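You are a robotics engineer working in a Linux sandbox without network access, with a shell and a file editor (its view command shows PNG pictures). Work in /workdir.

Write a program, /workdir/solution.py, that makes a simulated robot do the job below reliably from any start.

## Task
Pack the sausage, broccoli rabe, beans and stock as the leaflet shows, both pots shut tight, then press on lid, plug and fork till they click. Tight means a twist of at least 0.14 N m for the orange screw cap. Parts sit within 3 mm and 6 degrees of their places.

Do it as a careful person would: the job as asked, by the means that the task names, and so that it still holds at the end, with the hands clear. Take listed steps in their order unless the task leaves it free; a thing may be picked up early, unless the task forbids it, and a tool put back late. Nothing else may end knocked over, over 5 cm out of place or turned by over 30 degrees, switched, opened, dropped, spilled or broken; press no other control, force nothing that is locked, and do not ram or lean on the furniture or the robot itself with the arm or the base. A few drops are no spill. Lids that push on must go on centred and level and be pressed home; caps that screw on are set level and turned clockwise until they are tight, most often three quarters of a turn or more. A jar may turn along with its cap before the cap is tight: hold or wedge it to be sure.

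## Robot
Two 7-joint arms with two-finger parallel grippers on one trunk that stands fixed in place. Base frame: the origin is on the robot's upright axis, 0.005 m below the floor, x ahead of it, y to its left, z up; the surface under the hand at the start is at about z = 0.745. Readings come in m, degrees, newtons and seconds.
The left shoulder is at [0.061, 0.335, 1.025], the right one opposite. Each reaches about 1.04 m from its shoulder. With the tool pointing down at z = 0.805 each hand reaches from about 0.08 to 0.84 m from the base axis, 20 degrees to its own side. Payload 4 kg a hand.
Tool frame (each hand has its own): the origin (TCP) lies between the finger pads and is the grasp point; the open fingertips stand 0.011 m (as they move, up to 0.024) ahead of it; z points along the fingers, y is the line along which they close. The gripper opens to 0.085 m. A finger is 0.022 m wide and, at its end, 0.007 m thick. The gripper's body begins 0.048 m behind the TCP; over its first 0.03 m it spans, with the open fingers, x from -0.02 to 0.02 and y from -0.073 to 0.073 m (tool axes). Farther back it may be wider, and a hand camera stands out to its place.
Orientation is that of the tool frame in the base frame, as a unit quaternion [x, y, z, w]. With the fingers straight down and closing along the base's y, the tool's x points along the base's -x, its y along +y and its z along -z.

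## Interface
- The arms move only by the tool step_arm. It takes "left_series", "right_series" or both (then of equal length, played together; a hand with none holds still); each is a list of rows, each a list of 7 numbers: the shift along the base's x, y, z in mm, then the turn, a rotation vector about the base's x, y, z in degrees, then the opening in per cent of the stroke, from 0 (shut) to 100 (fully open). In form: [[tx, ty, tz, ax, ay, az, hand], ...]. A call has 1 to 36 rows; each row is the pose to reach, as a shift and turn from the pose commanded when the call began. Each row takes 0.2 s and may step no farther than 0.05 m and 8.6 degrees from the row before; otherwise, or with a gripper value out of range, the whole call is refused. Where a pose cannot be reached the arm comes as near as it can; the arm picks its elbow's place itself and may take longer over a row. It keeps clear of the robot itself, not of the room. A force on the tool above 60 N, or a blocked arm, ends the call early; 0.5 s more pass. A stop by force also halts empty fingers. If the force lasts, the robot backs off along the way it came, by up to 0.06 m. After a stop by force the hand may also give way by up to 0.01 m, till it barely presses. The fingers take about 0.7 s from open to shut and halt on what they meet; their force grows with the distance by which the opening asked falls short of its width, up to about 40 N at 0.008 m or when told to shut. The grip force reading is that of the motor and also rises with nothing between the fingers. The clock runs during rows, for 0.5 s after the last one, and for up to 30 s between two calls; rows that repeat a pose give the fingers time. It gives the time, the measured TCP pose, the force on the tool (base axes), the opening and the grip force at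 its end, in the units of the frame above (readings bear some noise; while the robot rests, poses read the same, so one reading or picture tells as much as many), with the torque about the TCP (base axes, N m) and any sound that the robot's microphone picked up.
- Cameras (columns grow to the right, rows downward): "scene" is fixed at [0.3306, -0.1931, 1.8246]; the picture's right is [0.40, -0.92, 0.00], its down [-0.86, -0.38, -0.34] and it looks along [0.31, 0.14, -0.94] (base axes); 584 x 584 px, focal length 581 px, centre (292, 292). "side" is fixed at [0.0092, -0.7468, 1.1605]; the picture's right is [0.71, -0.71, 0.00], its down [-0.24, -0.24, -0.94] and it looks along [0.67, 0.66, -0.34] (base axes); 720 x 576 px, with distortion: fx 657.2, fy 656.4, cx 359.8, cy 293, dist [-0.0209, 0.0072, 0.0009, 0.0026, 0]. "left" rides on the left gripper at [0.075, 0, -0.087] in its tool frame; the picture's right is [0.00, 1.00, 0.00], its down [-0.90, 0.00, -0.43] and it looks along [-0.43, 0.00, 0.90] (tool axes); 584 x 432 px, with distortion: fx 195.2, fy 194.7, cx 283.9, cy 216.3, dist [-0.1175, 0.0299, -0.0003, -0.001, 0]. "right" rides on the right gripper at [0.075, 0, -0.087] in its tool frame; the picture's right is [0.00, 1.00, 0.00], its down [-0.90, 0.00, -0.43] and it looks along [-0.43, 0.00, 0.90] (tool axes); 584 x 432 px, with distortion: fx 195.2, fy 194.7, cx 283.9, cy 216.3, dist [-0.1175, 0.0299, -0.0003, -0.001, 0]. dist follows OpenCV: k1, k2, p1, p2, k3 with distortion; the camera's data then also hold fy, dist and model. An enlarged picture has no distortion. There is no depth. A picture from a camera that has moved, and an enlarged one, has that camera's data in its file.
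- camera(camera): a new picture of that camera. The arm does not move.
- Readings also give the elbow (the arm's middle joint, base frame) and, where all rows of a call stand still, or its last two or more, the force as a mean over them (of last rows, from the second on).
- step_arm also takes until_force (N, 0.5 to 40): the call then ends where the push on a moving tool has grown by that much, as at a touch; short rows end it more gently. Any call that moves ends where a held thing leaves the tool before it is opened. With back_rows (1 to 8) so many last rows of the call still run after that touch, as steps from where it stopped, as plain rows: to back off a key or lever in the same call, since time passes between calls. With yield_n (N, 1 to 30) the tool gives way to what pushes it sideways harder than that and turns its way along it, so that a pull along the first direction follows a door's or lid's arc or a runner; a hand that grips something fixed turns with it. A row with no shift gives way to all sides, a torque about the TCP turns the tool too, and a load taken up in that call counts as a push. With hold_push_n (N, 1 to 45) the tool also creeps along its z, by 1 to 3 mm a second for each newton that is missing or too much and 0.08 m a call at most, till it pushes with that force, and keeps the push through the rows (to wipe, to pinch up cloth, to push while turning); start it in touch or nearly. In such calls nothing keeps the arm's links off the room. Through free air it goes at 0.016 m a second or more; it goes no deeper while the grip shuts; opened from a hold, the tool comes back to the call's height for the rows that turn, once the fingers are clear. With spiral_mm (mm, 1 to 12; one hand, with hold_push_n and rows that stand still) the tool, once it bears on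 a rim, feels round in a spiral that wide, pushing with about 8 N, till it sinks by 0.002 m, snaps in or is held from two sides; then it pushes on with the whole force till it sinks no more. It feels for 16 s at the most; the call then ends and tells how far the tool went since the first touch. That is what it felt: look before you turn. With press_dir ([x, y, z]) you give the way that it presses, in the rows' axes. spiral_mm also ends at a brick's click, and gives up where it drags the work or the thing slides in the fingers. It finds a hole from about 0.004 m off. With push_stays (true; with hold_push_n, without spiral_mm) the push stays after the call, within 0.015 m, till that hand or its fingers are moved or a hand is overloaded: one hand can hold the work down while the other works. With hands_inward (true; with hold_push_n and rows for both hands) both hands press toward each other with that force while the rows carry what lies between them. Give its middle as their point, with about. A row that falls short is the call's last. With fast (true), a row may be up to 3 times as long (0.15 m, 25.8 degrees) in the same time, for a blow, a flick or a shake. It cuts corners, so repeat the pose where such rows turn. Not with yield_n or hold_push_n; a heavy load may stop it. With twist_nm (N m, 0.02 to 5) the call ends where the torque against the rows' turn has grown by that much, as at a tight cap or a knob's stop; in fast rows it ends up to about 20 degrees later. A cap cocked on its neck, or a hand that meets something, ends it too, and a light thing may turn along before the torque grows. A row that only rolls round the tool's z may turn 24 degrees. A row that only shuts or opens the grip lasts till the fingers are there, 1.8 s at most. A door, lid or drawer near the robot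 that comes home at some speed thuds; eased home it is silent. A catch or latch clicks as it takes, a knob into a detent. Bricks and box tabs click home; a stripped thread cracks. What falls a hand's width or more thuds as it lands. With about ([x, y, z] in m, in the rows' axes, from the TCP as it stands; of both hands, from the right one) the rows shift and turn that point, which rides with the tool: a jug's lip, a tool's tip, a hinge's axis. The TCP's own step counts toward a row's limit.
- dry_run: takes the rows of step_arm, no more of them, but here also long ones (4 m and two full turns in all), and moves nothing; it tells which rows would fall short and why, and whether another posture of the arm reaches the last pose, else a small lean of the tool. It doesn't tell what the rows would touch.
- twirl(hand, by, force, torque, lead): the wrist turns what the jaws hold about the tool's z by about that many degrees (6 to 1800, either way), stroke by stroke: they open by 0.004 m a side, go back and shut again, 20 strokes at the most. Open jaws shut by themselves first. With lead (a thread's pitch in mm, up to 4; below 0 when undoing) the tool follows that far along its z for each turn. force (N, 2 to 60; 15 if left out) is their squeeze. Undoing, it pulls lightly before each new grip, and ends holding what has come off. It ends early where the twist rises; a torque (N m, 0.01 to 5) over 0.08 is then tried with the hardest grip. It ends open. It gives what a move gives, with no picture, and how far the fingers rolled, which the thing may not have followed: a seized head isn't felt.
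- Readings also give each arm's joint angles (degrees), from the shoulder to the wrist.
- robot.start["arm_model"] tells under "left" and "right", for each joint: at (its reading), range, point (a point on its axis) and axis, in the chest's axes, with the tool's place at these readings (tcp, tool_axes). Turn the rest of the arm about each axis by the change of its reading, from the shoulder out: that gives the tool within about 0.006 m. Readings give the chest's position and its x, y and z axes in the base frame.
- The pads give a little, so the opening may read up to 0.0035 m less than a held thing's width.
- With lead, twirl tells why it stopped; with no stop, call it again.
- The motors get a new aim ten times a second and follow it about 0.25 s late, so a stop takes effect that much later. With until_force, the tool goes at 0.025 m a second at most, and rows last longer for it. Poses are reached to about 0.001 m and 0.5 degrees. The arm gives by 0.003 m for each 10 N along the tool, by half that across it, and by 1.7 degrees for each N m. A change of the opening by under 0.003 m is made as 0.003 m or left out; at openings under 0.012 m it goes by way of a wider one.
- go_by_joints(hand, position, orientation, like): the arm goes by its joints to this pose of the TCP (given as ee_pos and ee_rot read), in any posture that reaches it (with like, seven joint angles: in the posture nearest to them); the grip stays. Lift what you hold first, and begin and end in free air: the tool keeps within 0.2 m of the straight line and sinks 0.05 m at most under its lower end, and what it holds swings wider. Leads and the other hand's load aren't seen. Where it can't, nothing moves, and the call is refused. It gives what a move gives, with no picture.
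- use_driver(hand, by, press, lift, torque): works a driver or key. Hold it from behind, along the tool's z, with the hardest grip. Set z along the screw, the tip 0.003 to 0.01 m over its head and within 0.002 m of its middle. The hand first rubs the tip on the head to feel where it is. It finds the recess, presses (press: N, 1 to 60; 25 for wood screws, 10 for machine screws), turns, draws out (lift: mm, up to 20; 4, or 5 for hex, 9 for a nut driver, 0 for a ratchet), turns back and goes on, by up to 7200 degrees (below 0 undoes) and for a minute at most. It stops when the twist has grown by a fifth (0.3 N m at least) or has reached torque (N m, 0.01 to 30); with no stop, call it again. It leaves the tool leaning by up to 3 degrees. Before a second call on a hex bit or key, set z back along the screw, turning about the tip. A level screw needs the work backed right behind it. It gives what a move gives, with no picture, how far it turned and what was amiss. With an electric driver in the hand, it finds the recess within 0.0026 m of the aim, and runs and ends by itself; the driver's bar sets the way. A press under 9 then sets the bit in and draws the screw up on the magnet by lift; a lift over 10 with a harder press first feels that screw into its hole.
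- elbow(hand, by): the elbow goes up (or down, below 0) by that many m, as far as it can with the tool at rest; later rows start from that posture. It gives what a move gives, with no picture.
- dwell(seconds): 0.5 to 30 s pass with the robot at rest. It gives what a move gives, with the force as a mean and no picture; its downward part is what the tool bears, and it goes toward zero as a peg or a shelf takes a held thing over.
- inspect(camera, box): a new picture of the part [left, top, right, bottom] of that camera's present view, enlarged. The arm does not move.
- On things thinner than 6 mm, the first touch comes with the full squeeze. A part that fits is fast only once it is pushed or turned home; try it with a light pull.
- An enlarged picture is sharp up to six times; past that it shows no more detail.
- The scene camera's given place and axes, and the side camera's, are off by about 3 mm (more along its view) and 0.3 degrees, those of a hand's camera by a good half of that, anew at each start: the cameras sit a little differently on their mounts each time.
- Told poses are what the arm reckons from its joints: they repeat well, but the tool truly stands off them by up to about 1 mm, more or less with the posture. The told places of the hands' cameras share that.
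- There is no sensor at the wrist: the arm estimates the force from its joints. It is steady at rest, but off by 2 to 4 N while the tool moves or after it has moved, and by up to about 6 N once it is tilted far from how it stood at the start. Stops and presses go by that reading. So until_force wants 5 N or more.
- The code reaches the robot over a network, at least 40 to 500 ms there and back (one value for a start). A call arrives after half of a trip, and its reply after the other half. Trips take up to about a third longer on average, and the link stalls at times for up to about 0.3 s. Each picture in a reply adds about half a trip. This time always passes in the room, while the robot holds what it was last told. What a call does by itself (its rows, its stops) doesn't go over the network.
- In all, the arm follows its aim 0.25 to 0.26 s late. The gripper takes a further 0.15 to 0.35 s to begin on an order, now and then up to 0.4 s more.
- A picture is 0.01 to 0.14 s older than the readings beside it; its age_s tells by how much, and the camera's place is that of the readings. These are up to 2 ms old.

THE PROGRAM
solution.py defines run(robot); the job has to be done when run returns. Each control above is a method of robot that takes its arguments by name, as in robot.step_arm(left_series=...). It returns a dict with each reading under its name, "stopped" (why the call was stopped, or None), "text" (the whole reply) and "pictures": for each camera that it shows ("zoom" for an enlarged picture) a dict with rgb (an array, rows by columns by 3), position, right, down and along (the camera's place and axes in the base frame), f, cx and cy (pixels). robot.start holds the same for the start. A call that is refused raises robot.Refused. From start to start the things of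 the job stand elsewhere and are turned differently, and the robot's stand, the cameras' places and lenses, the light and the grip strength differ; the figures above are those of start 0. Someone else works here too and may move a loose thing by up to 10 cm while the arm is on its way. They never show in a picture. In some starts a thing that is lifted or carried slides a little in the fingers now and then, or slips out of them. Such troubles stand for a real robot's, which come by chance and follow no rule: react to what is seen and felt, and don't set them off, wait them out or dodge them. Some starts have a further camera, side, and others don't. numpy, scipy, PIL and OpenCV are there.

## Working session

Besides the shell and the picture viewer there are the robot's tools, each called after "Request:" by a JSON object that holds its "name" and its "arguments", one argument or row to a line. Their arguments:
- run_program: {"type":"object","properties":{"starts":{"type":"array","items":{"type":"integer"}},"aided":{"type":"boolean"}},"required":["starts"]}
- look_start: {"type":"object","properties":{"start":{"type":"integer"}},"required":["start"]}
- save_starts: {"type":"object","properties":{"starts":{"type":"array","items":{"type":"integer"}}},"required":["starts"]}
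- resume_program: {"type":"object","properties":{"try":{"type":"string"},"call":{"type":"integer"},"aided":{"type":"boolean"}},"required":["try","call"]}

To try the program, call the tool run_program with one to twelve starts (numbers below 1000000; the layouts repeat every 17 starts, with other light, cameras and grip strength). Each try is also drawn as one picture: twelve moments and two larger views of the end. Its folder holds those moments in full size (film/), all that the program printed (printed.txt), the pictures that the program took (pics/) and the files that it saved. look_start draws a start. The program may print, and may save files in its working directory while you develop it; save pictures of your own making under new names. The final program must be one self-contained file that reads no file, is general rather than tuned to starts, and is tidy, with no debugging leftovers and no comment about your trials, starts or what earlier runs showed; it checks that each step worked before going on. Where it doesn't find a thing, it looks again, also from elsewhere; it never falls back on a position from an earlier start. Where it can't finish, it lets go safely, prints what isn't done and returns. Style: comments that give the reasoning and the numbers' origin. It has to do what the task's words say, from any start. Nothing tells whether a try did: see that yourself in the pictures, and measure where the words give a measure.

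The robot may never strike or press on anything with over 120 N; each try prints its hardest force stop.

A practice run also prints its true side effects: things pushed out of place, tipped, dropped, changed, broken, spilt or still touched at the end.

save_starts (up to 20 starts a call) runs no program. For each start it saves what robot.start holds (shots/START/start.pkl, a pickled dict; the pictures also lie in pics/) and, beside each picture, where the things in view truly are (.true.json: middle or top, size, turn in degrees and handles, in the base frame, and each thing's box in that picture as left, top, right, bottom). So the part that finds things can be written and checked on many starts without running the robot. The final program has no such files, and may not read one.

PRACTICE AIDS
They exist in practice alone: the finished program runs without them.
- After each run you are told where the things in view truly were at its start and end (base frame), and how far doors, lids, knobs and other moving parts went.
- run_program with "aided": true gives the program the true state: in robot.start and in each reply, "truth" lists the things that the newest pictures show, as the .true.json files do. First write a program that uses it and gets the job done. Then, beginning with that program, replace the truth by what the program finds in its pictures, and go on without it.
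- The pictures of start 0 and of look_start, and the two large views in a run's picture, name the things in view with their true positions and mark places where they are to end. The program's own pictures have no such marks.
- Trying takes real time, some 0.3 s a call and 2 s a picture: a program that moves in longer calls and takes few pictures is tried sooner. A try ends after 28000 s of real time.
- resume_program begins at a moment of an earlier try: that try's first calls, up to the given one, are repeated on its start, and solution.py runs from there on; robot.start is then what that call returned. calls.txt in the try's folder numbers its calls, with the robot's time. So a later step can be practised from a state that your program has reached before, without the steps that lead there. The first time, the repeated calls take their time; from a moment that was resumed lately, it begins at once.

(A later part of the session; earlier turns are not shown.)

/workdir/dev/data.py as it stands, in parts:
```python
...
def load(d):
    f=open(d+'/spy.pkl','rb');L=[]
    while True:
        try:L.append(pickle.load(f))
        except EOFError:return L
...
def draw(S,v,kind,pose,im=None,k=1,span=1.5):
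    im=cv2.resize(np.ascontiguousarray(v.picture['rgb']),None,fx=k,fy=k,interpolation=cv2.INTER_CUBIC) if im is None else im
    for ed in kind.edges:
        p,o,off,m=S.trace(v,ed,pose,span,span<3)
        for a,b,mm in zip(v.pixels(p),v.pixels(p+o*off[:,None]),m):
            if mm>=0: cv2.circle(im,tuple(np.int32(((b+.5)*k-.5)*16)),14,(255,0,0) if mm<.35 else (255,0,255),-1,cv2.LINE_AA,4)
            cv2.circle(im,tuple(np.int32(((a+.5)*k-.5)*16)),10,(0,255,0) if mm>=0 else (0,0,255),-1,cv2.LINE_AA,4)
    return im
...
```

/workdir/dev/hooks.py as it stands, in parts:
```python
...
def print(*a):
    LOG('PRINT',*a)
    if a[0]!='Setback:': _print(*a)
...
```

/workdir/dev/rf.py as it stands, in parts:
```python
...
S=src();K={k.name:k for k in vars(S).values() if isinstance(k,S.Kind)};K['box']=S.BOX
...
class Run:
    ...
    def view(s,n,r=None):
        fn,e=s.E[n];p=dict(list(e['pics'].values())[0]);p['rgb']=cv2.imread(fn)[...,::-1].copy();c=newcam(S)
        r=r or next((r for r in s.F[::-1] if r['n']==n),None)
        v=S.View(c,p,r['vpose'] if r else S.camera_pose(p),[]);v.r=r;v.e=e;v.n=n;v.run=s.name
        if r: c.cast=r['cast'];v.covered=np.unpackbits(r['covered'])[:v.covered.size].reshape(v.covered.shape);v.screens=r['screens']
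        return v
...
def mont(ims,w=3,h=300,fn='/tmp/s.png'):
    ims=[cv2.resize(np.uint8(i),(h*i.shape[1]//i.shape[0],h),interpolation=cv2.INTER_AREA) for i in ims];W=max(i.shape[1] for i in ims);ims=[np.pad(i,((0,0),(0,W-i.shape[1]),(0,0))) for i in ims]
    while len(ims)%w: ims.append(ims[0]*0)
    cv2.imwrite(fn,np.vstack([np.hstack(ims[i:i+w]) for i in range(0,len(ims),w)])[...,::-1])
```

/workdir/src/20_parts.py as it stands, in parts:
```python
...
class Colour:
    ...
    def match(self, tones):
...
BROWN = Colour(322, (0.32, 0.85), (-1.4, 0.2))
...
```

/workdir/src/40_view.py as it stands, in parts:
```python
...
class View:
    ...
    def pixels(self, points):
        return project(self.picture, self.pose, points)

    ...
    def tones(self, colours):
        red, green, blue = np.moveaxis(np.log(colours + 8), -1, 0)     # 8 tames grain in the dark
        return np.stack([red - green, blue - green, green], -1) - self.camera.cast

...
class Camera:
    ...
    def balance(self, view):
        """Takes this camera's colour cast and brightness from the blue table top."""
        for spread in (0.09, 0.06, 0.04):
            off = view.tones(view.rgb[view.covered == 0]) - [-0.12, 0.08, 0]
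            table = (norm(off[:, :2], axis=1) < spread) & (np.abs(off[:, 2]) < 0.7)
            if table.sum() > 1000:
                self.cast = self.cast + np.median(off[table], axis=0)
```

```bash
cd /workdir && cat > dev/lg.sh <<'E'
#!/bin/bash
# lg.sh RUN [from [to [fit]]]
awk -v a=${2:-0} -v b=${3:-99999} '$1>=a && $1<=b || $1!~/^[0-9]+$/' /workdir/runs/$1/log.txt | grep -v "survey\|elbow \[\|let_go\|fill$\|seat$\|line_up\|choose cpu\|recover$\|fit plug.*99/" | { [ -n "$4" ] && cat || grep -v "^ *[0-9]* *fit "; } | sed 's/, / /g; s/ yaw -\?0 / /; s/-\?\b0\.0\b/0/g; s/  */ /g' | cut -c1-140
E
dev/lg.sh 021_start2 62 108 fit; echo;  dev/lg.sh 021_start0 185 202 fit; echo; dev/lg.sh 021_start0 355 400 fit; echo; dev/lg.sh 021_start3 170 252 fit | grep -v lower; grep -m1 "survey ->" runs/021_start3/log.txt | grep -o "'sausage[^)]*"; python - <<'E'
import sys;sys.path.insert(0,'dev')
from data import *
for e in load('runs/021_start2'):
    r=e['reading']
    if 104<r['time_s']<109: print(e['n'],e['name'],r['time_s'],r['left_finger_gap'],r['left_gripper_force'])
E
```

```text
 66 fit box #24 1 span 16 sup 0.67 d [-10.5 -1.9 -1.5 0 0 0.2] err [-10.2 -1.6 -0.6] tilt 0/0
 66 fit box lid #26 1 span 8 sup 0.62 d [1.3 0.2 -0.2 0 0 0] err [0.8 -0.5 0.1] tilt 0/0
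 66 fit box lid #26 1 span 8 sup 0.62 d [1.3 0.2 -0.2 0 0 0] err [0.8 -0.5 0.1] yaw -180 tilt 0/0
 66 fit plug #27 1 span 8 sup 0.99 d [-0.1 -0.3 -0.1 0 0 -0.6] err [1.0 -0.8 0.2] tilt 0/0
 66 fit plug #27 1 span 8 sup 0.98 d [-0.1 -0.3 -0.1 0 0 -0.4] err [1.0 -0.8 0.2] tilt 0/0
 66 fit fork #28 1 span 8 sup 0.72 d [0.4 -0.8 0 0 0 -0.1] err [1.0 -1.1 -0.1] tilt 0/0
 66 fit fork #28 1 span 8 sup 0.48 d [0.5 -1.3 0 0 0 -3.5] err [1.2 -1.6 -0.2] yaw 177 tilt 0/0
 66 pick ===== divider left cost 0.66 [1.4 477.7 796.7 0 0 12.8] [-20.2 529.2 796.3 0 0 27.1]
 84 fit divider #31 1 span 8 sup 0.07 d [-1.3 4.8 0.5 -1.7 -0.5 -0.1] err [129.1 186.0 0.8] yaw 87 tilt 2/0
 84 fit divider #31 1 span 16 sup 0.07 d [-1.3 4.8 0.4 -1.7 -0.5 -0.1] err [129.1 186.0 0.8] yaw 87 tilt 2/0
 84 PRINT Setback: the divider is not where it was seen
 90 pick ===== divider left cost 0.74 [-3.2 488.2 796.7 0 0 17.4] [-20.2 529.2 796.3 0 0 27.1]
 97 fit divider #36 1 span 8 sup 0.67 d [-1.1 3.3 1.4 -3.6 -3.0 -0.3] err [138.2 146.4 1.6] yaw 87 tilt 5/0
 97 fit divider #36 1 span 16 sup 0.79 d [-1.0 3.3 1.4 -3.5 -3.5 -0.4] err [138.0 146.4 1.6] yaw 87 tilt 5/0
 104 lower -> True [-0.3 -0.1 -0.2 0 0.1 0] F [-0.2 -0.3 -0.6] gap 32.4
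 104 fit divider #40 1 span 4 sup 0.59 d [0.2 -0.3 0 0.1 0 -0.2] err [138.2 146.0 1.6] yaw 87 tilt 5/0
 104 fit divider #40 2 span 4 sup 0.69 d [1.0 0.2 7.5 -0.2 3.2 0.2] err [140.3 146.7 9.1] yaw 87 tilt 4/0
 105 lower -> True [0.1 0.5 0.2 0.1 0 -0.1] F [-0.6 0.2 -0.9] gap 32.4
 108 PRINT Setback: the jaws missed the divider

 187 fit box #95 1 span 4 sup 0.9 d [-0.3 0 -0.1 0 0 0.1] 
 187 fit sausage #96 1 span 8 sup 0.99 d [0.9 -0.2 -0.1 0 0 -0.2] err [0 1.8 0.4] tilt 0/135
 187 check -> 0.21 [0 0.9 -0.1 0 0 -0.2]
 187 pick ===== sausage right cost 14.08 [9.1 413.9 776.6 0 0 12.6] [25.7 712.5 784.1 0 0 54.2]
 196 fit sausage #99 1 span 8 sup 1.0 d [0.8 0 0.2 -0.3 0.9 0] err [0.9 0.6 0.1] tilt 1/0
 196 fit sausage #99 1 span 16 sup 1.0 d [0.8 0 0.2 -0.3 0.9 0] err [0.9 0.6 0.1] tilt 1/0
 196 fit sausage #99 1 span 4 sup 1.0 d [0.2 0.1 0.3 0 0 0] err [0.8 0.6 0.2] tilt 0/0
 202 lower -> False [0.5 -0.7 3.1 0.1 0 0.1] F [0.5 -2.2 0.4] gap 31.5
 202 PRINT Setback: something is in the way of the fingers at the sausage

 356 fit broccoli rabe #183 1 span 8 sup 0.96 d [-1.3 0.4 -1.5 2.9 3.5 0.3] err [1.0 1.0 -0.8] tilt 4/0
 356 fit broccoli rabe #183 1 span 16 sup 0.97 d [-1.3 0.4 -1.5 2.9 3.1 0.5] err [1.0 1.0 -0.9] tilt 4/0
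 356 fit broccoli rabe #183 1 span 4 sup 0.95 d [0.5 -0.8 -0.2 0 0 0] err [1.3 1.3 0.6] tilt 0/0
 363 lower -> True [-0.3 -0.2 -0.6 0 0.1 0.2] F [0 -0.9 -0.1] gap 43.5
 363 fit broccoli rabe #187 1 span 4 sup 0.86 d [-0.3 -0.7 -0.5 0 0 0.1] err [1.0 0.5 0.1] tilt 0/0
 363 fit broccoli rabe #187 2 span 4 sup 0.9 d [-0.1 -0.2 -0.2 0 0 0.1] err [1.2 1.0 0.4] tilt 0/0
 365 lower -> True [-0.7 0 -0.1 0 0.1 0.1] F [0.8 -1.7 0.6] gap 43.5
 368 pick -> gap 36.9 F 6.7 cost 7.51 [22.7 626.8 787.4 0 0 12.8] drop 0
 370 fit broccoli rabe #192 1 span 4 sup 0.78 d [-0.1 0 -0.8 0 0 0] err [0 0.9 -0.7] tilt 0/0
 370 fit box #193 1 span 4 sup 0.95 d [0 0 0.2 0 0 0] 
 375 lower -> True [-0.8 -0.2 -0.2 0.1 0 0.3] F [1.5 -1.3 0] gap 36.9
 380 fit box #199 1 span 4 sup 0.95 d [0.2 0 0.1 0 0 0] 
 380 fit broccoli rabe #200 1 span 8 sup 0.89 d [0.3 0.4 -0.1 0 0 -0.1] err [1.5 1.4 1.1] tilt 0/0
 380 check -> 0.16 [-0.4 0.2 -0.1 0 0 -0.1]
 380 pick ===== broccoli rabe right cost 5.14 [-8.6 709.0 783.4 0 0 -21.1] [20.3 670.9 788.1 0 0 14.6]
 387 fit broccoli rabe #203 1 span 8 sup 1.0 d [0.2 1.8 2.1 2.0 5.4 0.5] err [-1.5 0.7 -2.5] tilt 6/32
 387 fit broccoli rabe #203 1 span 16 sup 1.0 d [0.2 1.9 2.2 2.6 5.6 0.3] err [-1.5 0.7 -2.5] tilt 6/32
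 387 fit broccoli rabe #203 1 span 4 sup 1.0 d [1.3 -0.5 0.1 0 0 0.3] err [-2.3 1.1 -4.5] tilt 0/32
 393 lower -> True [-0.1 0.2 0.4 0.1 0.1 0] F [1.8 -1.5 0.9] gap 61.2
 393 fit broccoli rabe #207 1 span 4 sup 1.0 d [0 0 1.3 0 0 0.1] err [-2.3 1.1 -3.2] tilt 0/32
 393 fit broccoli rabe #207 2 span 4 sup 1.0 d [0 0 0.9 0 0 0.1] err [-2.3 1.1 -3.6] tilt 0/32
 395 lower -> True [0 -0.1 -0.5 0.1 0.1 0.3] F [0.9 -1.1 0.2] gap 61.2
 397 pick -> gap 38.1 F 7.6 cost 5.1 [-8.5 709.5 784.4 0 0 -20.3] drop 0

 171 fit box #89 1 span 4 sup 0.98 d [0.8 -0.2 0 0 0 0.1] err [1.5 -0.9 0.5] tilt 0/0
 171 fit divider #90 1 span 8 sup 0.95 d [0.5 0.2 0 0 0 -0.1] err [1.0 -0.9 0.5] tilt 0/0
 171 check -> 0.18 [-0.2 0.5 0 0 0 -0.1]
 171 pick ===== sausage left cost 4.9 [15.9 459.1 776.9 0 0 -16.8] [-27.1 561.1 787.7 0 0 -67.1]
 181 fit sausage #93 1 span 8 sup 0.33 d [1.3 1.0 -3.6 0 -1.4 -0.5] err [-42.4 649.8 -15.3] yaw 29 tilt 1/0
 181 fit sausage #93 1 span 16 sup 0.47 d [1.7 8.5 -4.4 0 1.7 -0.1] err [-41.3 657.2 -16.2] yaw 29 tilt 2/0
 181 PRINT Setback: the sausage is not where it was seen
 187 pick ===== sausage left cost 3.8 [16.1 458.6 776.9 0 0 -14.4] [-25.1 611.2 783.7 0 0 -69.1]
 196 fit sausage #99 1 span 8 sup 0.34 d [1.6 -0.7 -4.2 0 -1.2 -3.1] err [-43.1 649.6 -16.0] yaw 29 tilt 1/0
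 196 fit sausage #99 1 span 16 sup 0.5 d [2.8 6.7 -3.7 0 0.8 -2.8] err [-41.4 657.0 -15.4] yaw 29 tilt 1/0
 196 PRINT Setback: the sausage is not where it was seen
 201 pick ===== sausage right cost 5.8 [7.2 583.8 788.9 0 0 81.3] [35.9 683.5 783.7 0 0 49.9]
 216 fit sausage #107 1 span 8 sup 0.99 d [-12.3 1.0 -1.8 -2.8 0.1 1.3] err [-0.1 0.1 -1.5] tilt 3/0
 216 fit sausage #107 1 span 16 sup 0.99 d [-12.3 1.0 -1.8 -2.9 0.1 1.3] err [-0.1 0.1 -1.5] tilt 3/0
 216 fit sausage #107 1 span 4 sup 0.99 d [0 0 0 0 0 -0.2] err [0 0.2 0.2] tilt 0/0
 222 fit sausage #112 1 span 4 sup 1.0 d [-0.5 -0.2 -0.1 0 0 0] err [-0.5 0 0.1] tilt 0/0
 222 fit sausage #112 2 span 4 sup 0.98 d [-0.3 -0.2 -0.2 0 0 0] err [-0.3 0 0] tilt 0/0
 226 pick -> gap 24.1 F 6.5 cost 5.92 [7.5 571.6 788.7 0 0 82.1] drop 3.0
 229 #116 step_arm ['stopped in row 12 (right hand): the held thing left the tool']
 229 PRINT Setback: the right arm was stopped: stopped in row 12 (right hand): the held thing left the tool; the commanded pose is now the m
 230 fit sausage #118 1 span 4 sup 0.12 d [0 -0.3 0.1 0.7 0 0] err [-10.3 94.8 33.9] yaw -9 tilt 1/63
 230 fit sausage #118 1 span 16 sup 0.14 d [0 -0.1 0.2 1.6 -0.1 0.2] err [-10.3 94.8 34.0] yaw -8 tilt 2/63
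 238 pick ===== sausage right cost 18.09 [17.8 659.4 778.8 0 0 120.3] [31.6 711.3 787.7 0 0 54.2]
 251 fit sausage #126 1 span 8 sup 0.3 d [-3.5 -0.1 -0.3 0 0 -0.1] err [23.5 -7.6 -33.2] yaw 43 tilt 0/63
 251 fit sausage #126 1 span 16 sup 0.3 d [-3.5 -0.1 -0.3 0 -0.1 -0.2] err [23.5 -7.7 -33.2] yaw 43 tilt 0/63
 251 PRINT Setback: the sausage is not where it was seen
'sausage', '[1.4, 0.3, 0.3] yaw -0 tilt 0/0'
'sausage', '[6.7, -0.7, -11.7] yaw -0 tilt 0/0'
'sausage', '[-43.4, 648.7, -11.8] yaw 29 tilt 0/0'
41 step_arm 105.0 0.0324 0.1
42 step_arm 107.1 0.0 26.2
43 step_arm 108.1 0.0 26.2
```

```bash
cd /workdir && grep -h "fit box #2[3-9].*span 16" runs/02[01]*/log.txt | cut -c1-130; cat > /tmp/a.py <<'E'
import sys;sys.path.insert(0,'dev')
from rf import *
R=Run('021_start2');v=R.view(24);a=draw(S,v,S.BOX,v.r['pose'])
R=Run('021_start3');n=[n for n,(f,e) in R.E.items() if e['tag']=='survey'][0];w=R.view(n);w.camera.balance(w)
p=w.pixels(np.array([[540,-250,750.]]))[0].astype(int);c=lambda im:cv2.resize(im[p[1]-90:p[1]+90,p[0]-100:p[0]+100],None,fx=3,fy=3)
m=S.BROWN.match(w.tones(w.rgb))
mont([a,c(w.picture['rgb']),c(np.dstack([m*255]*3)),R.view(126).picture['rgb']],2,380)
E
python /tmp/a.py
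```

```text
   64     fit box #25 1 span 16 sup 0.99 d [5.9, 3.9, -0.1, 0.0, -0.0, -0.1] err [6.5, 3.4, -0.3] yaw -0 tilt 0/0
   66     fit box #24 1 span 16 sup 0.66 d [-10.7, -1.6, -1.5, -0.0, 0.0, 0.2] err [-10.2, -1.6, -0.5] yaw 0 tilt 0/0
   64     fit box #24 1 span 16 sup 0.97 d [-2.9, 3.0, -2.0, -0.0, 0.0, 0.2] err [-2.5, 3.4, -1.0] yaw -0 tilt 0/0
   64     fit box #25 1 span 16 sup 0.98 d [-0.9, 4.2, 1.5, -0.0, 0.0, -0.3] err [-0.7, 4.4, 2.8] yaw -0 tilt 0/0
   64     fit box #25 1 span 16 sup 0.99 d [6.3, 3.8, 0.0, 0.0, -0.0, -0.1] err [6.5, 3.4, -0.4] yaw -0 tilt 0/0
   66     fit box #24 1 span 16 sup 0.67 d [-10.5, -1.9, -1.5, -0.0, 0.0, 0.2] err [-10.2, -1.6, -0.6] yaw 0 tilt 0/0
   66     fit box #24 1 span 16 sup 0.97 d [-2.9, 3.1, -2.0, -0.0, 0.0, 0.2] err [-2.5, 3.4, -0.9] yaw -0 tilt 0/0
   62     fit box #25 1 span 16 sup 0.98 d [-0.8, 4.4, 1.4, -0.0, 0.0, -0.3] err [-0.7, 4.4, 2.9] yaw -0 tilt 0/0
```

View /tmp/s.png

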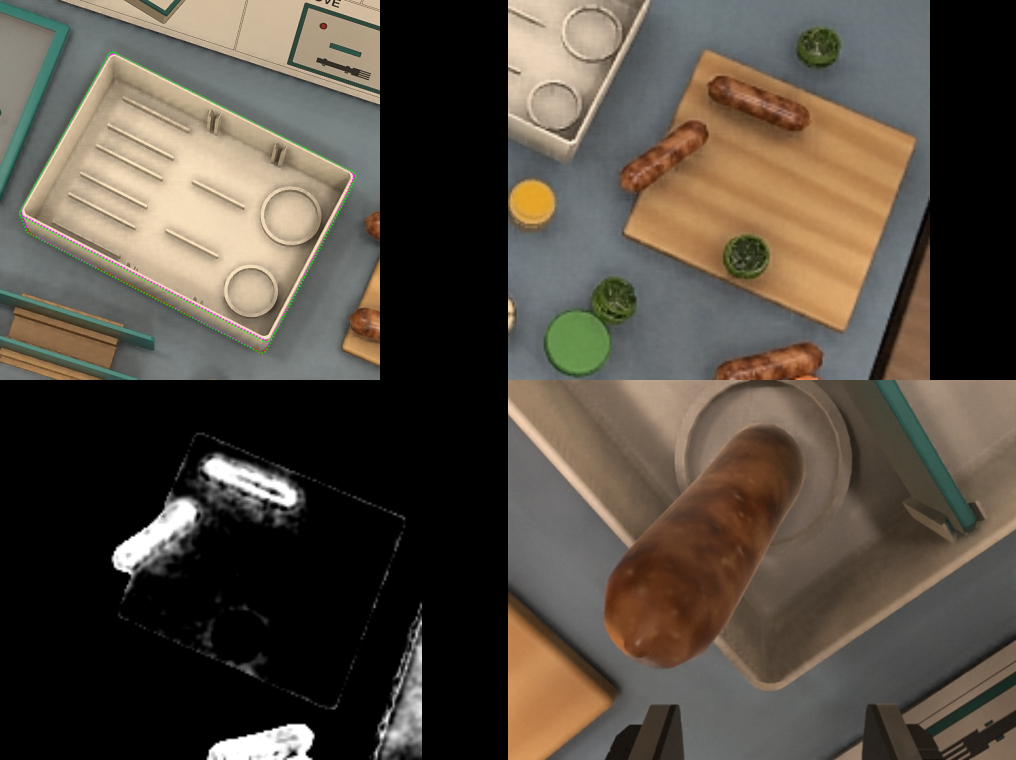

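```bash
cd /workdir && wc -l src/*
```

```text
  128 src/10_geometry.py
  215 src/20_parts.py
  239 src/30_arm.py
  127 src/40_view.py
  177 src/50_fit.py
  356 src/60_bench.py
  574 src/70_job.py
 1816 total
```

```bash
cd /workdir && cat src/10_* src/20_*
```

```text
"""Pack the supper box as its leaflet shows.

Order: dividers, sausages, broccoli rabe, both pots, the pots' lids, then the box lid, plug and
fork. Every part goes the same way: it is found by colour and shape, its outline is fitted in
close pictures of a hand camera, a grip is planned that suits both its spot and its place, it is
measured again in the fingers, set down by feel, and looked at once the fingers are off it.

Units are millimetres, degrees and newtons. A pose is a 4 x 4 matrix.
"""
import contextlib
import copy
import itertools
import re
from dataclasses import dataclass
from functools import cached_property, lru_cache

import cv2
import numpy as np
from scipy.spatial.transform import Rotation


class Setback(Exception):
    """A step did not go as planned; it may be tried again after a fresh look."""


# ------------------------------------------------------------------------------------ geometry

inv = np.linalg.inv
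norm = np.linalg.norm


def shift(x=0.0, y=0.0, z=0.0):
    pose = np.eye(4)
    pose[:3, 3] = x, y, z
    return pose


def turn(x=0.0, y=0.0, z=0.0):
    """The pose that turns by this rotation vector."""
    pose = np.eye(4)
    pose[:3, :3] = cv2.Rodrigues(np.radians(np.array([x, y, z], float)))[0]
    return pose


def apply(pose, points):
    return np.asarray(points, float) @ pose[:3, :3].T + pose[:3, 3]


def moved(pose, by):
    """The pose shifted by by[:3] and turned about its own origin by by[3:], in base axes."""
    out = turn(*by[3:]) @ pose
    out[:3, 3] = pose[:3, 3] + by[:3]
    return out


def between(start, end):
    """The shift and turn that take one pose to another: the inverse of moved."""
    spin = Rotation.from_matrix(end[:3, :3] @ start[:3, :3].T).as_rotvec(degrees=True)
    return np.r_[end[:3, 3] - start[:3, 3], spin]


def apart(one, other):
    """The distance between two poses as seen from above."""
    return norm(one[:2, 3] - other[:2, 3])


def wrap(angle, period=360):
    return (angle + period / 2) % period - period / 2


def heading(vector):
    return np.degrees(np.arctan2(vector[..., 1], vector[..., 0]))


def lean(axis):
    """The level rotation vector that tips the vertical onto this axis."""
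    across = np.array([-axis[1], axis[0], 0.0])
    return across / max(norm(across), 1e-9) * np.degrees(np.arctan2(norm(across), axis[2]))


def tilt(pose):
    return norm(lean(pose[:3, 2]))


def levelled(pose):
    return moved(pose, np.r_[0, 0, 0, -lean(pose[:3, 2])])


def grid(xs, ys, zs):
    return np.array(list(itertools.product(xs, ys, zs)), float)


def rings(*levels, at=(0, 0), count=64):
    """Points round the z axis, one circle for each (radius, height)."""
    angle = np.linspace(0, 2 * np.pi, count, endpoint=False)
    return np.vstack([np.c_[at[0] + radius * np.cos(angle), at[1] + radius * np.sin(angle),
                            np.full(count, height)] for radius, height in levels])


def slab(half_x, half_y, corner, *heights):
    """Points round a rectangle with rounded corners, at each height."""
    circles = rings(*[(corner, height) for height in heights], count=12)
    return np.vstack([circles + [x * (half_x - corner), y * (half_y - corner), 0]
                      for x in (-1, 1) for y in (-1, 1)])


def block(xs, ys, zs, corner=0.0):
    """A solid: middle, half sizes and the radius of its upright edges."""
    ends = np.array([xs, ys, zs], float)
    return np.r_[ends.mean(1), np.ptp(ends, axis=1) / 2, corner]


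def drum(radius, zs, at=(0, 0)):
    return block(at[0] + np.array([-radius, radius]), at[1] + np.array([-radius, radius]), zs,
                 radius)


def distance(points, solids):
    """From each point to the nearest of the solids; below zero inside one."""
    solids = np.asarray(solids)
    corner = solids[:, 6]
    beyond = np.abs(points[:, None] - solids[:, :3]) - solids[:, 3:6]

    def joined(a, b):
        return np.hypot(np.maximum(a, 0), np.maximum(b, 0)) + np.minimum(np.maximum(a, b), 0)

    level = joined(beyond[..., 0] + corner, beyond[..., 1] + corner) - corner
    return joined(level, beyond[..., 2]).min(1)
# --------------------------------------------------------------------------------------- parts

@dataclass(frozen=True)
class Colour:
    """A wedge in the plane of log(red / green) and log(blue / green). Shade and gloss move a
    colour along the ray from grey, so the wedge lies on that ray. Light is log(green) against
    the table's. The figures are read off pictures of the parts."""
    hue: float
    strength: tuple
    light: tuple = (-9, 9)
    spread: float = 0.1
    gloss: float = 0.0      # how much paler it may be where a lamp is mirrored in it

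    def match(self, tones):
        cos, sin = np.cos(np.radians(self.hue)), np.sin(np.radians(self.hue))
        along = tones[..., 0] * cos + tones[..., 1] * sin
        across = np.abs(tones[..., 1] * cos - tones[..., 0] * sin)
        width = 0.05 + self.spread * np.abs(along)
        palest = self.strength[0] - self.gloss * np.clip(tones[..., 2] * 4 - 1.2, 0, 1)
        inside = np.minimum.reduce([along - palest, self.strength[1] - along,
                                    width - across]) / (0.8 * width)
        lit = np.minimum(tones[..., 2] - self.light[0], self.light[1] - tones[..., 2]) / 0.3
        return np.float32(np.clip(0.5 + np.minimum(inside, lit), 0, 1))


BLUE = Colour(146, (0.065, 0.24))
CREAM = Colour(297, (0.02, 0.28), (-0.8, 9))
PAPER = Colour(300, (0.02, 0.17), (-0.5, 9))
WOOD = Colour(303, (0.28, 0.85), (-0.45, 9))
TEAL = Colour(188, (0.22, 1.3), spread=0.25)
BROWN = Colour(322, (0.32, 0.85), (-1.4, 0.2))
LEAF = Colour(257, (0.19, 2.0), (-9, 0.35), spread=0.2)
BEIGE = Colour(296, (0.15, 0.45), (-0.7, 9))
YELLOW = Colour(285, (0.30, 1.6), gloss=0.16)
GREEN = Colour(234, (0.30, 1.3))
ORANGE = Colour(307, (0.60, 1.7))
RED = Colour(352, (0.45, 1.6), spread=0.15)
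GREY = Colour(146, (-0.06, 0.06), (-9, -0.1))
DARK = Colour(300, (-1, 1), (-9, -0.1), spread=2)


@dataclass(frozen=True, eq=False)
class Edge:
    """The outline of some convex pieces taken together. The colour lies inside it, or round it
    for a 'window'. A 'mass' serves only to get near. A 'rim' is brighter than what lies outside
    it and a 'line' brighter than both sides; these serve only at the last. A 'tangle' is full of
    edges, so only its colour tells where it ends."""
    colour: Colour
    pieces: list
    sort: str = "body"


@dataclass(frozen=True, eq=False)
class Kind:
    """A sort of thing, with its origin under its middle. All sizes are measured in pictures."""
    name: str
    edges: list
    solids: list
    period: int = 0         # the turn after which it looks the same again; 0 if it is round
    rough: float = 0.2      # how far its outline may stray from the model
    marks: list = None      # edges that tell its two ends apart

    @cached_property
    def points(self):
        return np.vstack([piece for edge in self.edges for piece in edge.pieces])

    @cached_property
    def shell(self):
        """Points all round the solids, no more than some 15 mm apart."""
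        points = []
        for x, y, z, half_x, half_y, half_z, corner in self.solids[:5]:
            loop = cv2.convexHull(np.float32(slab(half_x, half_y, corner, 0)[:, :2]))[:, 0]
            for a, b in zip(loop, np.roll(loop, -1, axis=0)):
                for at in np.linspace(a, b, int(norm(b - a) / 15) + 1, endpoint=False):
                    points += [(x + at[0], y + at[1], z + up * half_z) for up in (-1, 1)]
        return np.array(points)

    @cached_property
    def bounds(self):
        solids = np.array(self.solids)
        return (solids[:, :3] - solids[:, 3:6]).min(0), (solids[:, :3] + solids[:, 3:6]).max(0)

    @property
    def height(self):
        return self.bounds[1][2]


def capsule(radius, half_length):
    levels = [(radius * np.cos(angle), end * (half_length - radius + radius * np.sin(angle)))
              for end in (-1, 1) for angle in np.radians([0, 20, 40, 60, 80])]
    return apply(turn(y=90), rings(*levels, count=24))


# The box's x points to its pot end and its y to the bean side; the lid's axes are the same.
LANES = (-54, 0, 54)
SLOTS = (-14.9, 52.6)
BEAN_RING, STOCK_RING, VENT = (88.8, 40), (88.8, -42), (-70, 45)
FLOOR, RIM, LID_TOP = 4.0, 56.0, 60.7

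WALLS = ([block((-126, 126), (y * 85.2, y * 88), (0, RIM)) for y in (-1, 1)]
         + [block((x * 123.2, x * 126), (-88, 88), (0, RIM)) for x in (-1, 1)])
FITTINGS = ([block((-106, -34), (lane + y * 14.3, lane + y * 16.7), (0, 13))
             for lane in LANES for y in (-1, 1)]
            + [block((-8.5, 46.5), (y * 25.8, y * 28.2), (0, 13)) for y in (-1, 1)]
            + [block((x - 6.5, x + 6.5), (y * 79, y * 86), (0, 49)) for x in SLOTS for y in (-1, 1)]
            + [drum(28.4, (0, 11.3), BEAN_RING), drum(25, (0, 11.3), STOCK_RING)])

BOX = Kind("box",
           [Edge(CREAM, [slab(125.7, 87.7, 4, 5, 55.7)], "mass"),
            Edge(CREAM, [slab(125.7, 87.7, 4, 55.7)], "rim")],
           [block((-126, 126), (-88, 88), (0, FLOOR))] + WALLS + FITTINGS, 360,
           marks=[Edge(CREAM, [rings((28.4, 11.3), at=BEAN_RING),
                               rings((25, 11.3), at=STOCK_RING)], "rim")])
DIVIDER = Kind("divider", [Edge(TEAL, [slab(83.8, 2, 0.8, 0.5, 45.5)])],
               [block((-84, 84), (-2, 2), (0, 46))], 180)
SAUSAGE = Kind("sausage", [Edge(BROWN, [capsule(13.1, 47.8) + [0, 0, 12.5]])],
               [block((-47, 47), (-12, 12), (0, 25), 10)], 180, 0.6)
BUNDLE = Kind("broccoli rabe",
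              [Edge(LEAF, [rings((18.7, 4.8), (19.9, 13.6), (17.6, 23.4))], "tangle")],
              [drum(20, (0, 28))], rough=0.8)
# The pots are clear: what shows is their filling, and the bean pot's rim as a faint line.
BEANS = Kind("bean pot",
             [Edge(BEIGE, [rings((24, 0.7), (23.3, 29.1))]), Edge(BEIGE, [rings((25, 36))], "line")],
             [drum(25.5, (0, 36))], rough=0.3)
STOCK = Kind("stock pot", [Edge(YELLOW, [rings((20.2, 28.8))])],
             [drum(21, (0, 30)), drum(17.3, (30, 44))])
POT_LID = Kind("green lid", [Edge(GREEN, [rings((28.4, 0), (28.4, 13.2))])], [drum(28.5, (0, 15))])
CAP = Kind("orange cap", [Edge(ORANGE, [rings((21, 0.6), (21.3, 9), (19.9, 14.8))])],
           [drum(21, (0, 15))])
LID = Kind("box lid",
           [Edge(TEAL, [slab(129.3, 91.3, 2, 0, 10.5)]),
            Edge(TEAL, [slab(118.5, 80.5, 0.1, 12.7)], "window")],
           [block((-130, 130), (-92, 92), (0, 12.7)), block((-40, 40), (-7, 7), (0, 34))]
           + [block((x - 4, x + 4), (y - 2, y + 2), (0, 24)) for x in (-40, 20) for y in (-43, -61)],
           360, marks=[Edge(Colour(175, (0.15, 1.3), spread=0.3), [rings((8.8, 12.7), at=VENT)])])
PLUG = Kind("plug",
            [Edge(RED, [rings((8.9, 6), (8.9, 7.5)), rings((6.9, 8), (6.9, 17.1), (5, 20))])],
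            [drum(9, (0, 20))])
FORK = Kind("fork",
            [Edge(GREY, [grid((-69.8, 24), (-6.7, 6.7), (1.5, 11)),
                         grid((23.9, 69.7), (-10.7, 10.7), (5.5, 7.5))])],
            [block((-70, 22), (-7, 7), (0, 13)), block((22, 70), (-11, 11), (0, 8))], 360, 0.3)
# The rack is known by the two dividers that stand in it, 40 mm apart and 5 mm up.
IN_RACK = (shift(0, -20, 5), shift(0, 20, 5))
RACK = Kind("rack", [Edge(TEAL, [apply(slot, DIVIDER.points) for slot in IN_RACK])],
            [block((-52, 52), (-32, 32), (0, 18))], 180)
# The leaflet leans back by 30 degrees; its origin is at its foot, and steps stand in for it.
LEAFLET = Kind("leaflet",
               [Edge(PAPER, [apply(shift(z=3) @ turn(y=30), grid([0], (-210, 210), (0, 300)))])],
               [block((z * 0.577, 170), (-210, 210), (0, z + 20)) for z in range(0, 260, 20)],
               360, 2.0)
BOARD = Kind("board", [Edge(WOOD, [slab(102, 102, 3, 0, 12)])],
             [block((-103, 103), (-103, 103), (0, 12))], 90, 1.2)
RING = Kind("wooden ring", [Edge(WOOD, [rings((16, 0), (16, 10))])], [drum(16, (0, 12))])


@dataclass(frozen=True)
class Hold:
    """How a kind of part is held."""
    tip: float              # height of the fingertips over the part's foot
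    width: float            # what the jaws read on it
    squeeze: float          # the opening asked for; food dents from 7 N, and 2 mm short gives 6
    free: float             # the least opening that lets it go
    shifts: tuple = (0,)    # where along the part the fingers may take it, the best first
    pitch: float = 45       # how far the hand may lean when it puts the part in its place
    drops: tuple = (0,)     # from how high it may be let go, where the fingers lack room


HOLDS = {
    DIVIDER: Hold(26, 3, 0, 12, (0, -25, 25)),
    SAUSAGE: Hold(7, 24, 22, 29, (0, -12, 12, -24, 24), drops=(0, 3, 5, 7, 10, 14)),
    BUNDLE: Hold(15, 37.5, 35, 42, drops=(0, 2, 4, 7)),
    BEANS: Hold(24, 50, 46, 55, pitch=30),
    STOCK: Hold(33, 34, 29, 41, pitch=30),
    POT_LID: Hold(3, 57, 52, 61, pitch=30),
    CAP: Hold(3, 41.5, 35, 46, pitch=20),
    LID: Hold(15.5, 13, 0, 22),
    PLUG: Hold(9.5, 13, 0, 20),
    FORK: Hold(2.5, 13, 0, 20, (-20,)),     # there the fingers come down between the clips
    BOX: Hold(38, 2, 0, 12, (18,)),         # by a long wall, between the dividers
}


@dataclass(frozen=True, eq=False)
class Place:
    """Where a part ends, in the box's axes."""
    kind: Kind
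    pose: np.ndarray
    proud: float = 3.0      # how much higher it may stand once it has entered its seat
    push: float = 0.0       # the first push on a part that clicks home


# The leaflet's steps in their order. Within a step the order is free.
STEPS = [
    [Place(DIVIDER, shift(x, 0, FLOOR) @ turn(z=90), 2.0) for x in SLOTS],
    [Place(SAUSAGE, shift(-70, lane, FLOOR)) for lane in LANES],
    [Place(BUNDLE, shift(18.8, lane, FLOOR)) for lane in LANES],
    [Place(BEANS, shift(*BEAN_RING, FLOOR)), Place(STOCK, shift(*STOCK_RING, FLOOR))],
    [Place(POT_LID, shift(*BEAN_RING, 30), 4.5, 18), Place(CAP, shift(*STOCK_RING, 37.5), 6.5)],
    [Place(LID, shift(z=LID_TOP - 12.7), 4.5, 30)],
    [Place(PLUG, shift(*VENT, LID_TOP - 3.5), 2.5, 20)],
    [Place(FORK, shift(10, -52, LID_TOP), 6.0, 22)],
]
PLACES = [place for step in STEPS for place in step]

# From close by a camera often sees only the box's long sides; the dividers then fix the rest.
DIVIDED_BOX = Kind("box", BOX.edges + [Edge(TEAL, [apply(place.pose, DIVIDER.points)])
                                       for place in STEPS[0]], BOX.solids, 360)

HOVER = 60.0        # the hand looks at a part, and comes down on it, from this far above
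CAP_START = 40.0    # the cap's first turn, in the jaws; there is no room for them to go round
ON_CAP = 18.0       # the opening at which both fingertips stand on the cap's top
STRAY = 45.0        # how far the box may end from where it stood; the task allows 50
NEAR_ENOUGH = 0.8   # share of the allowed offset; the rest is for the error in measuring it
TIGHT = 0.16        # N m; the task asks for 0.14
```

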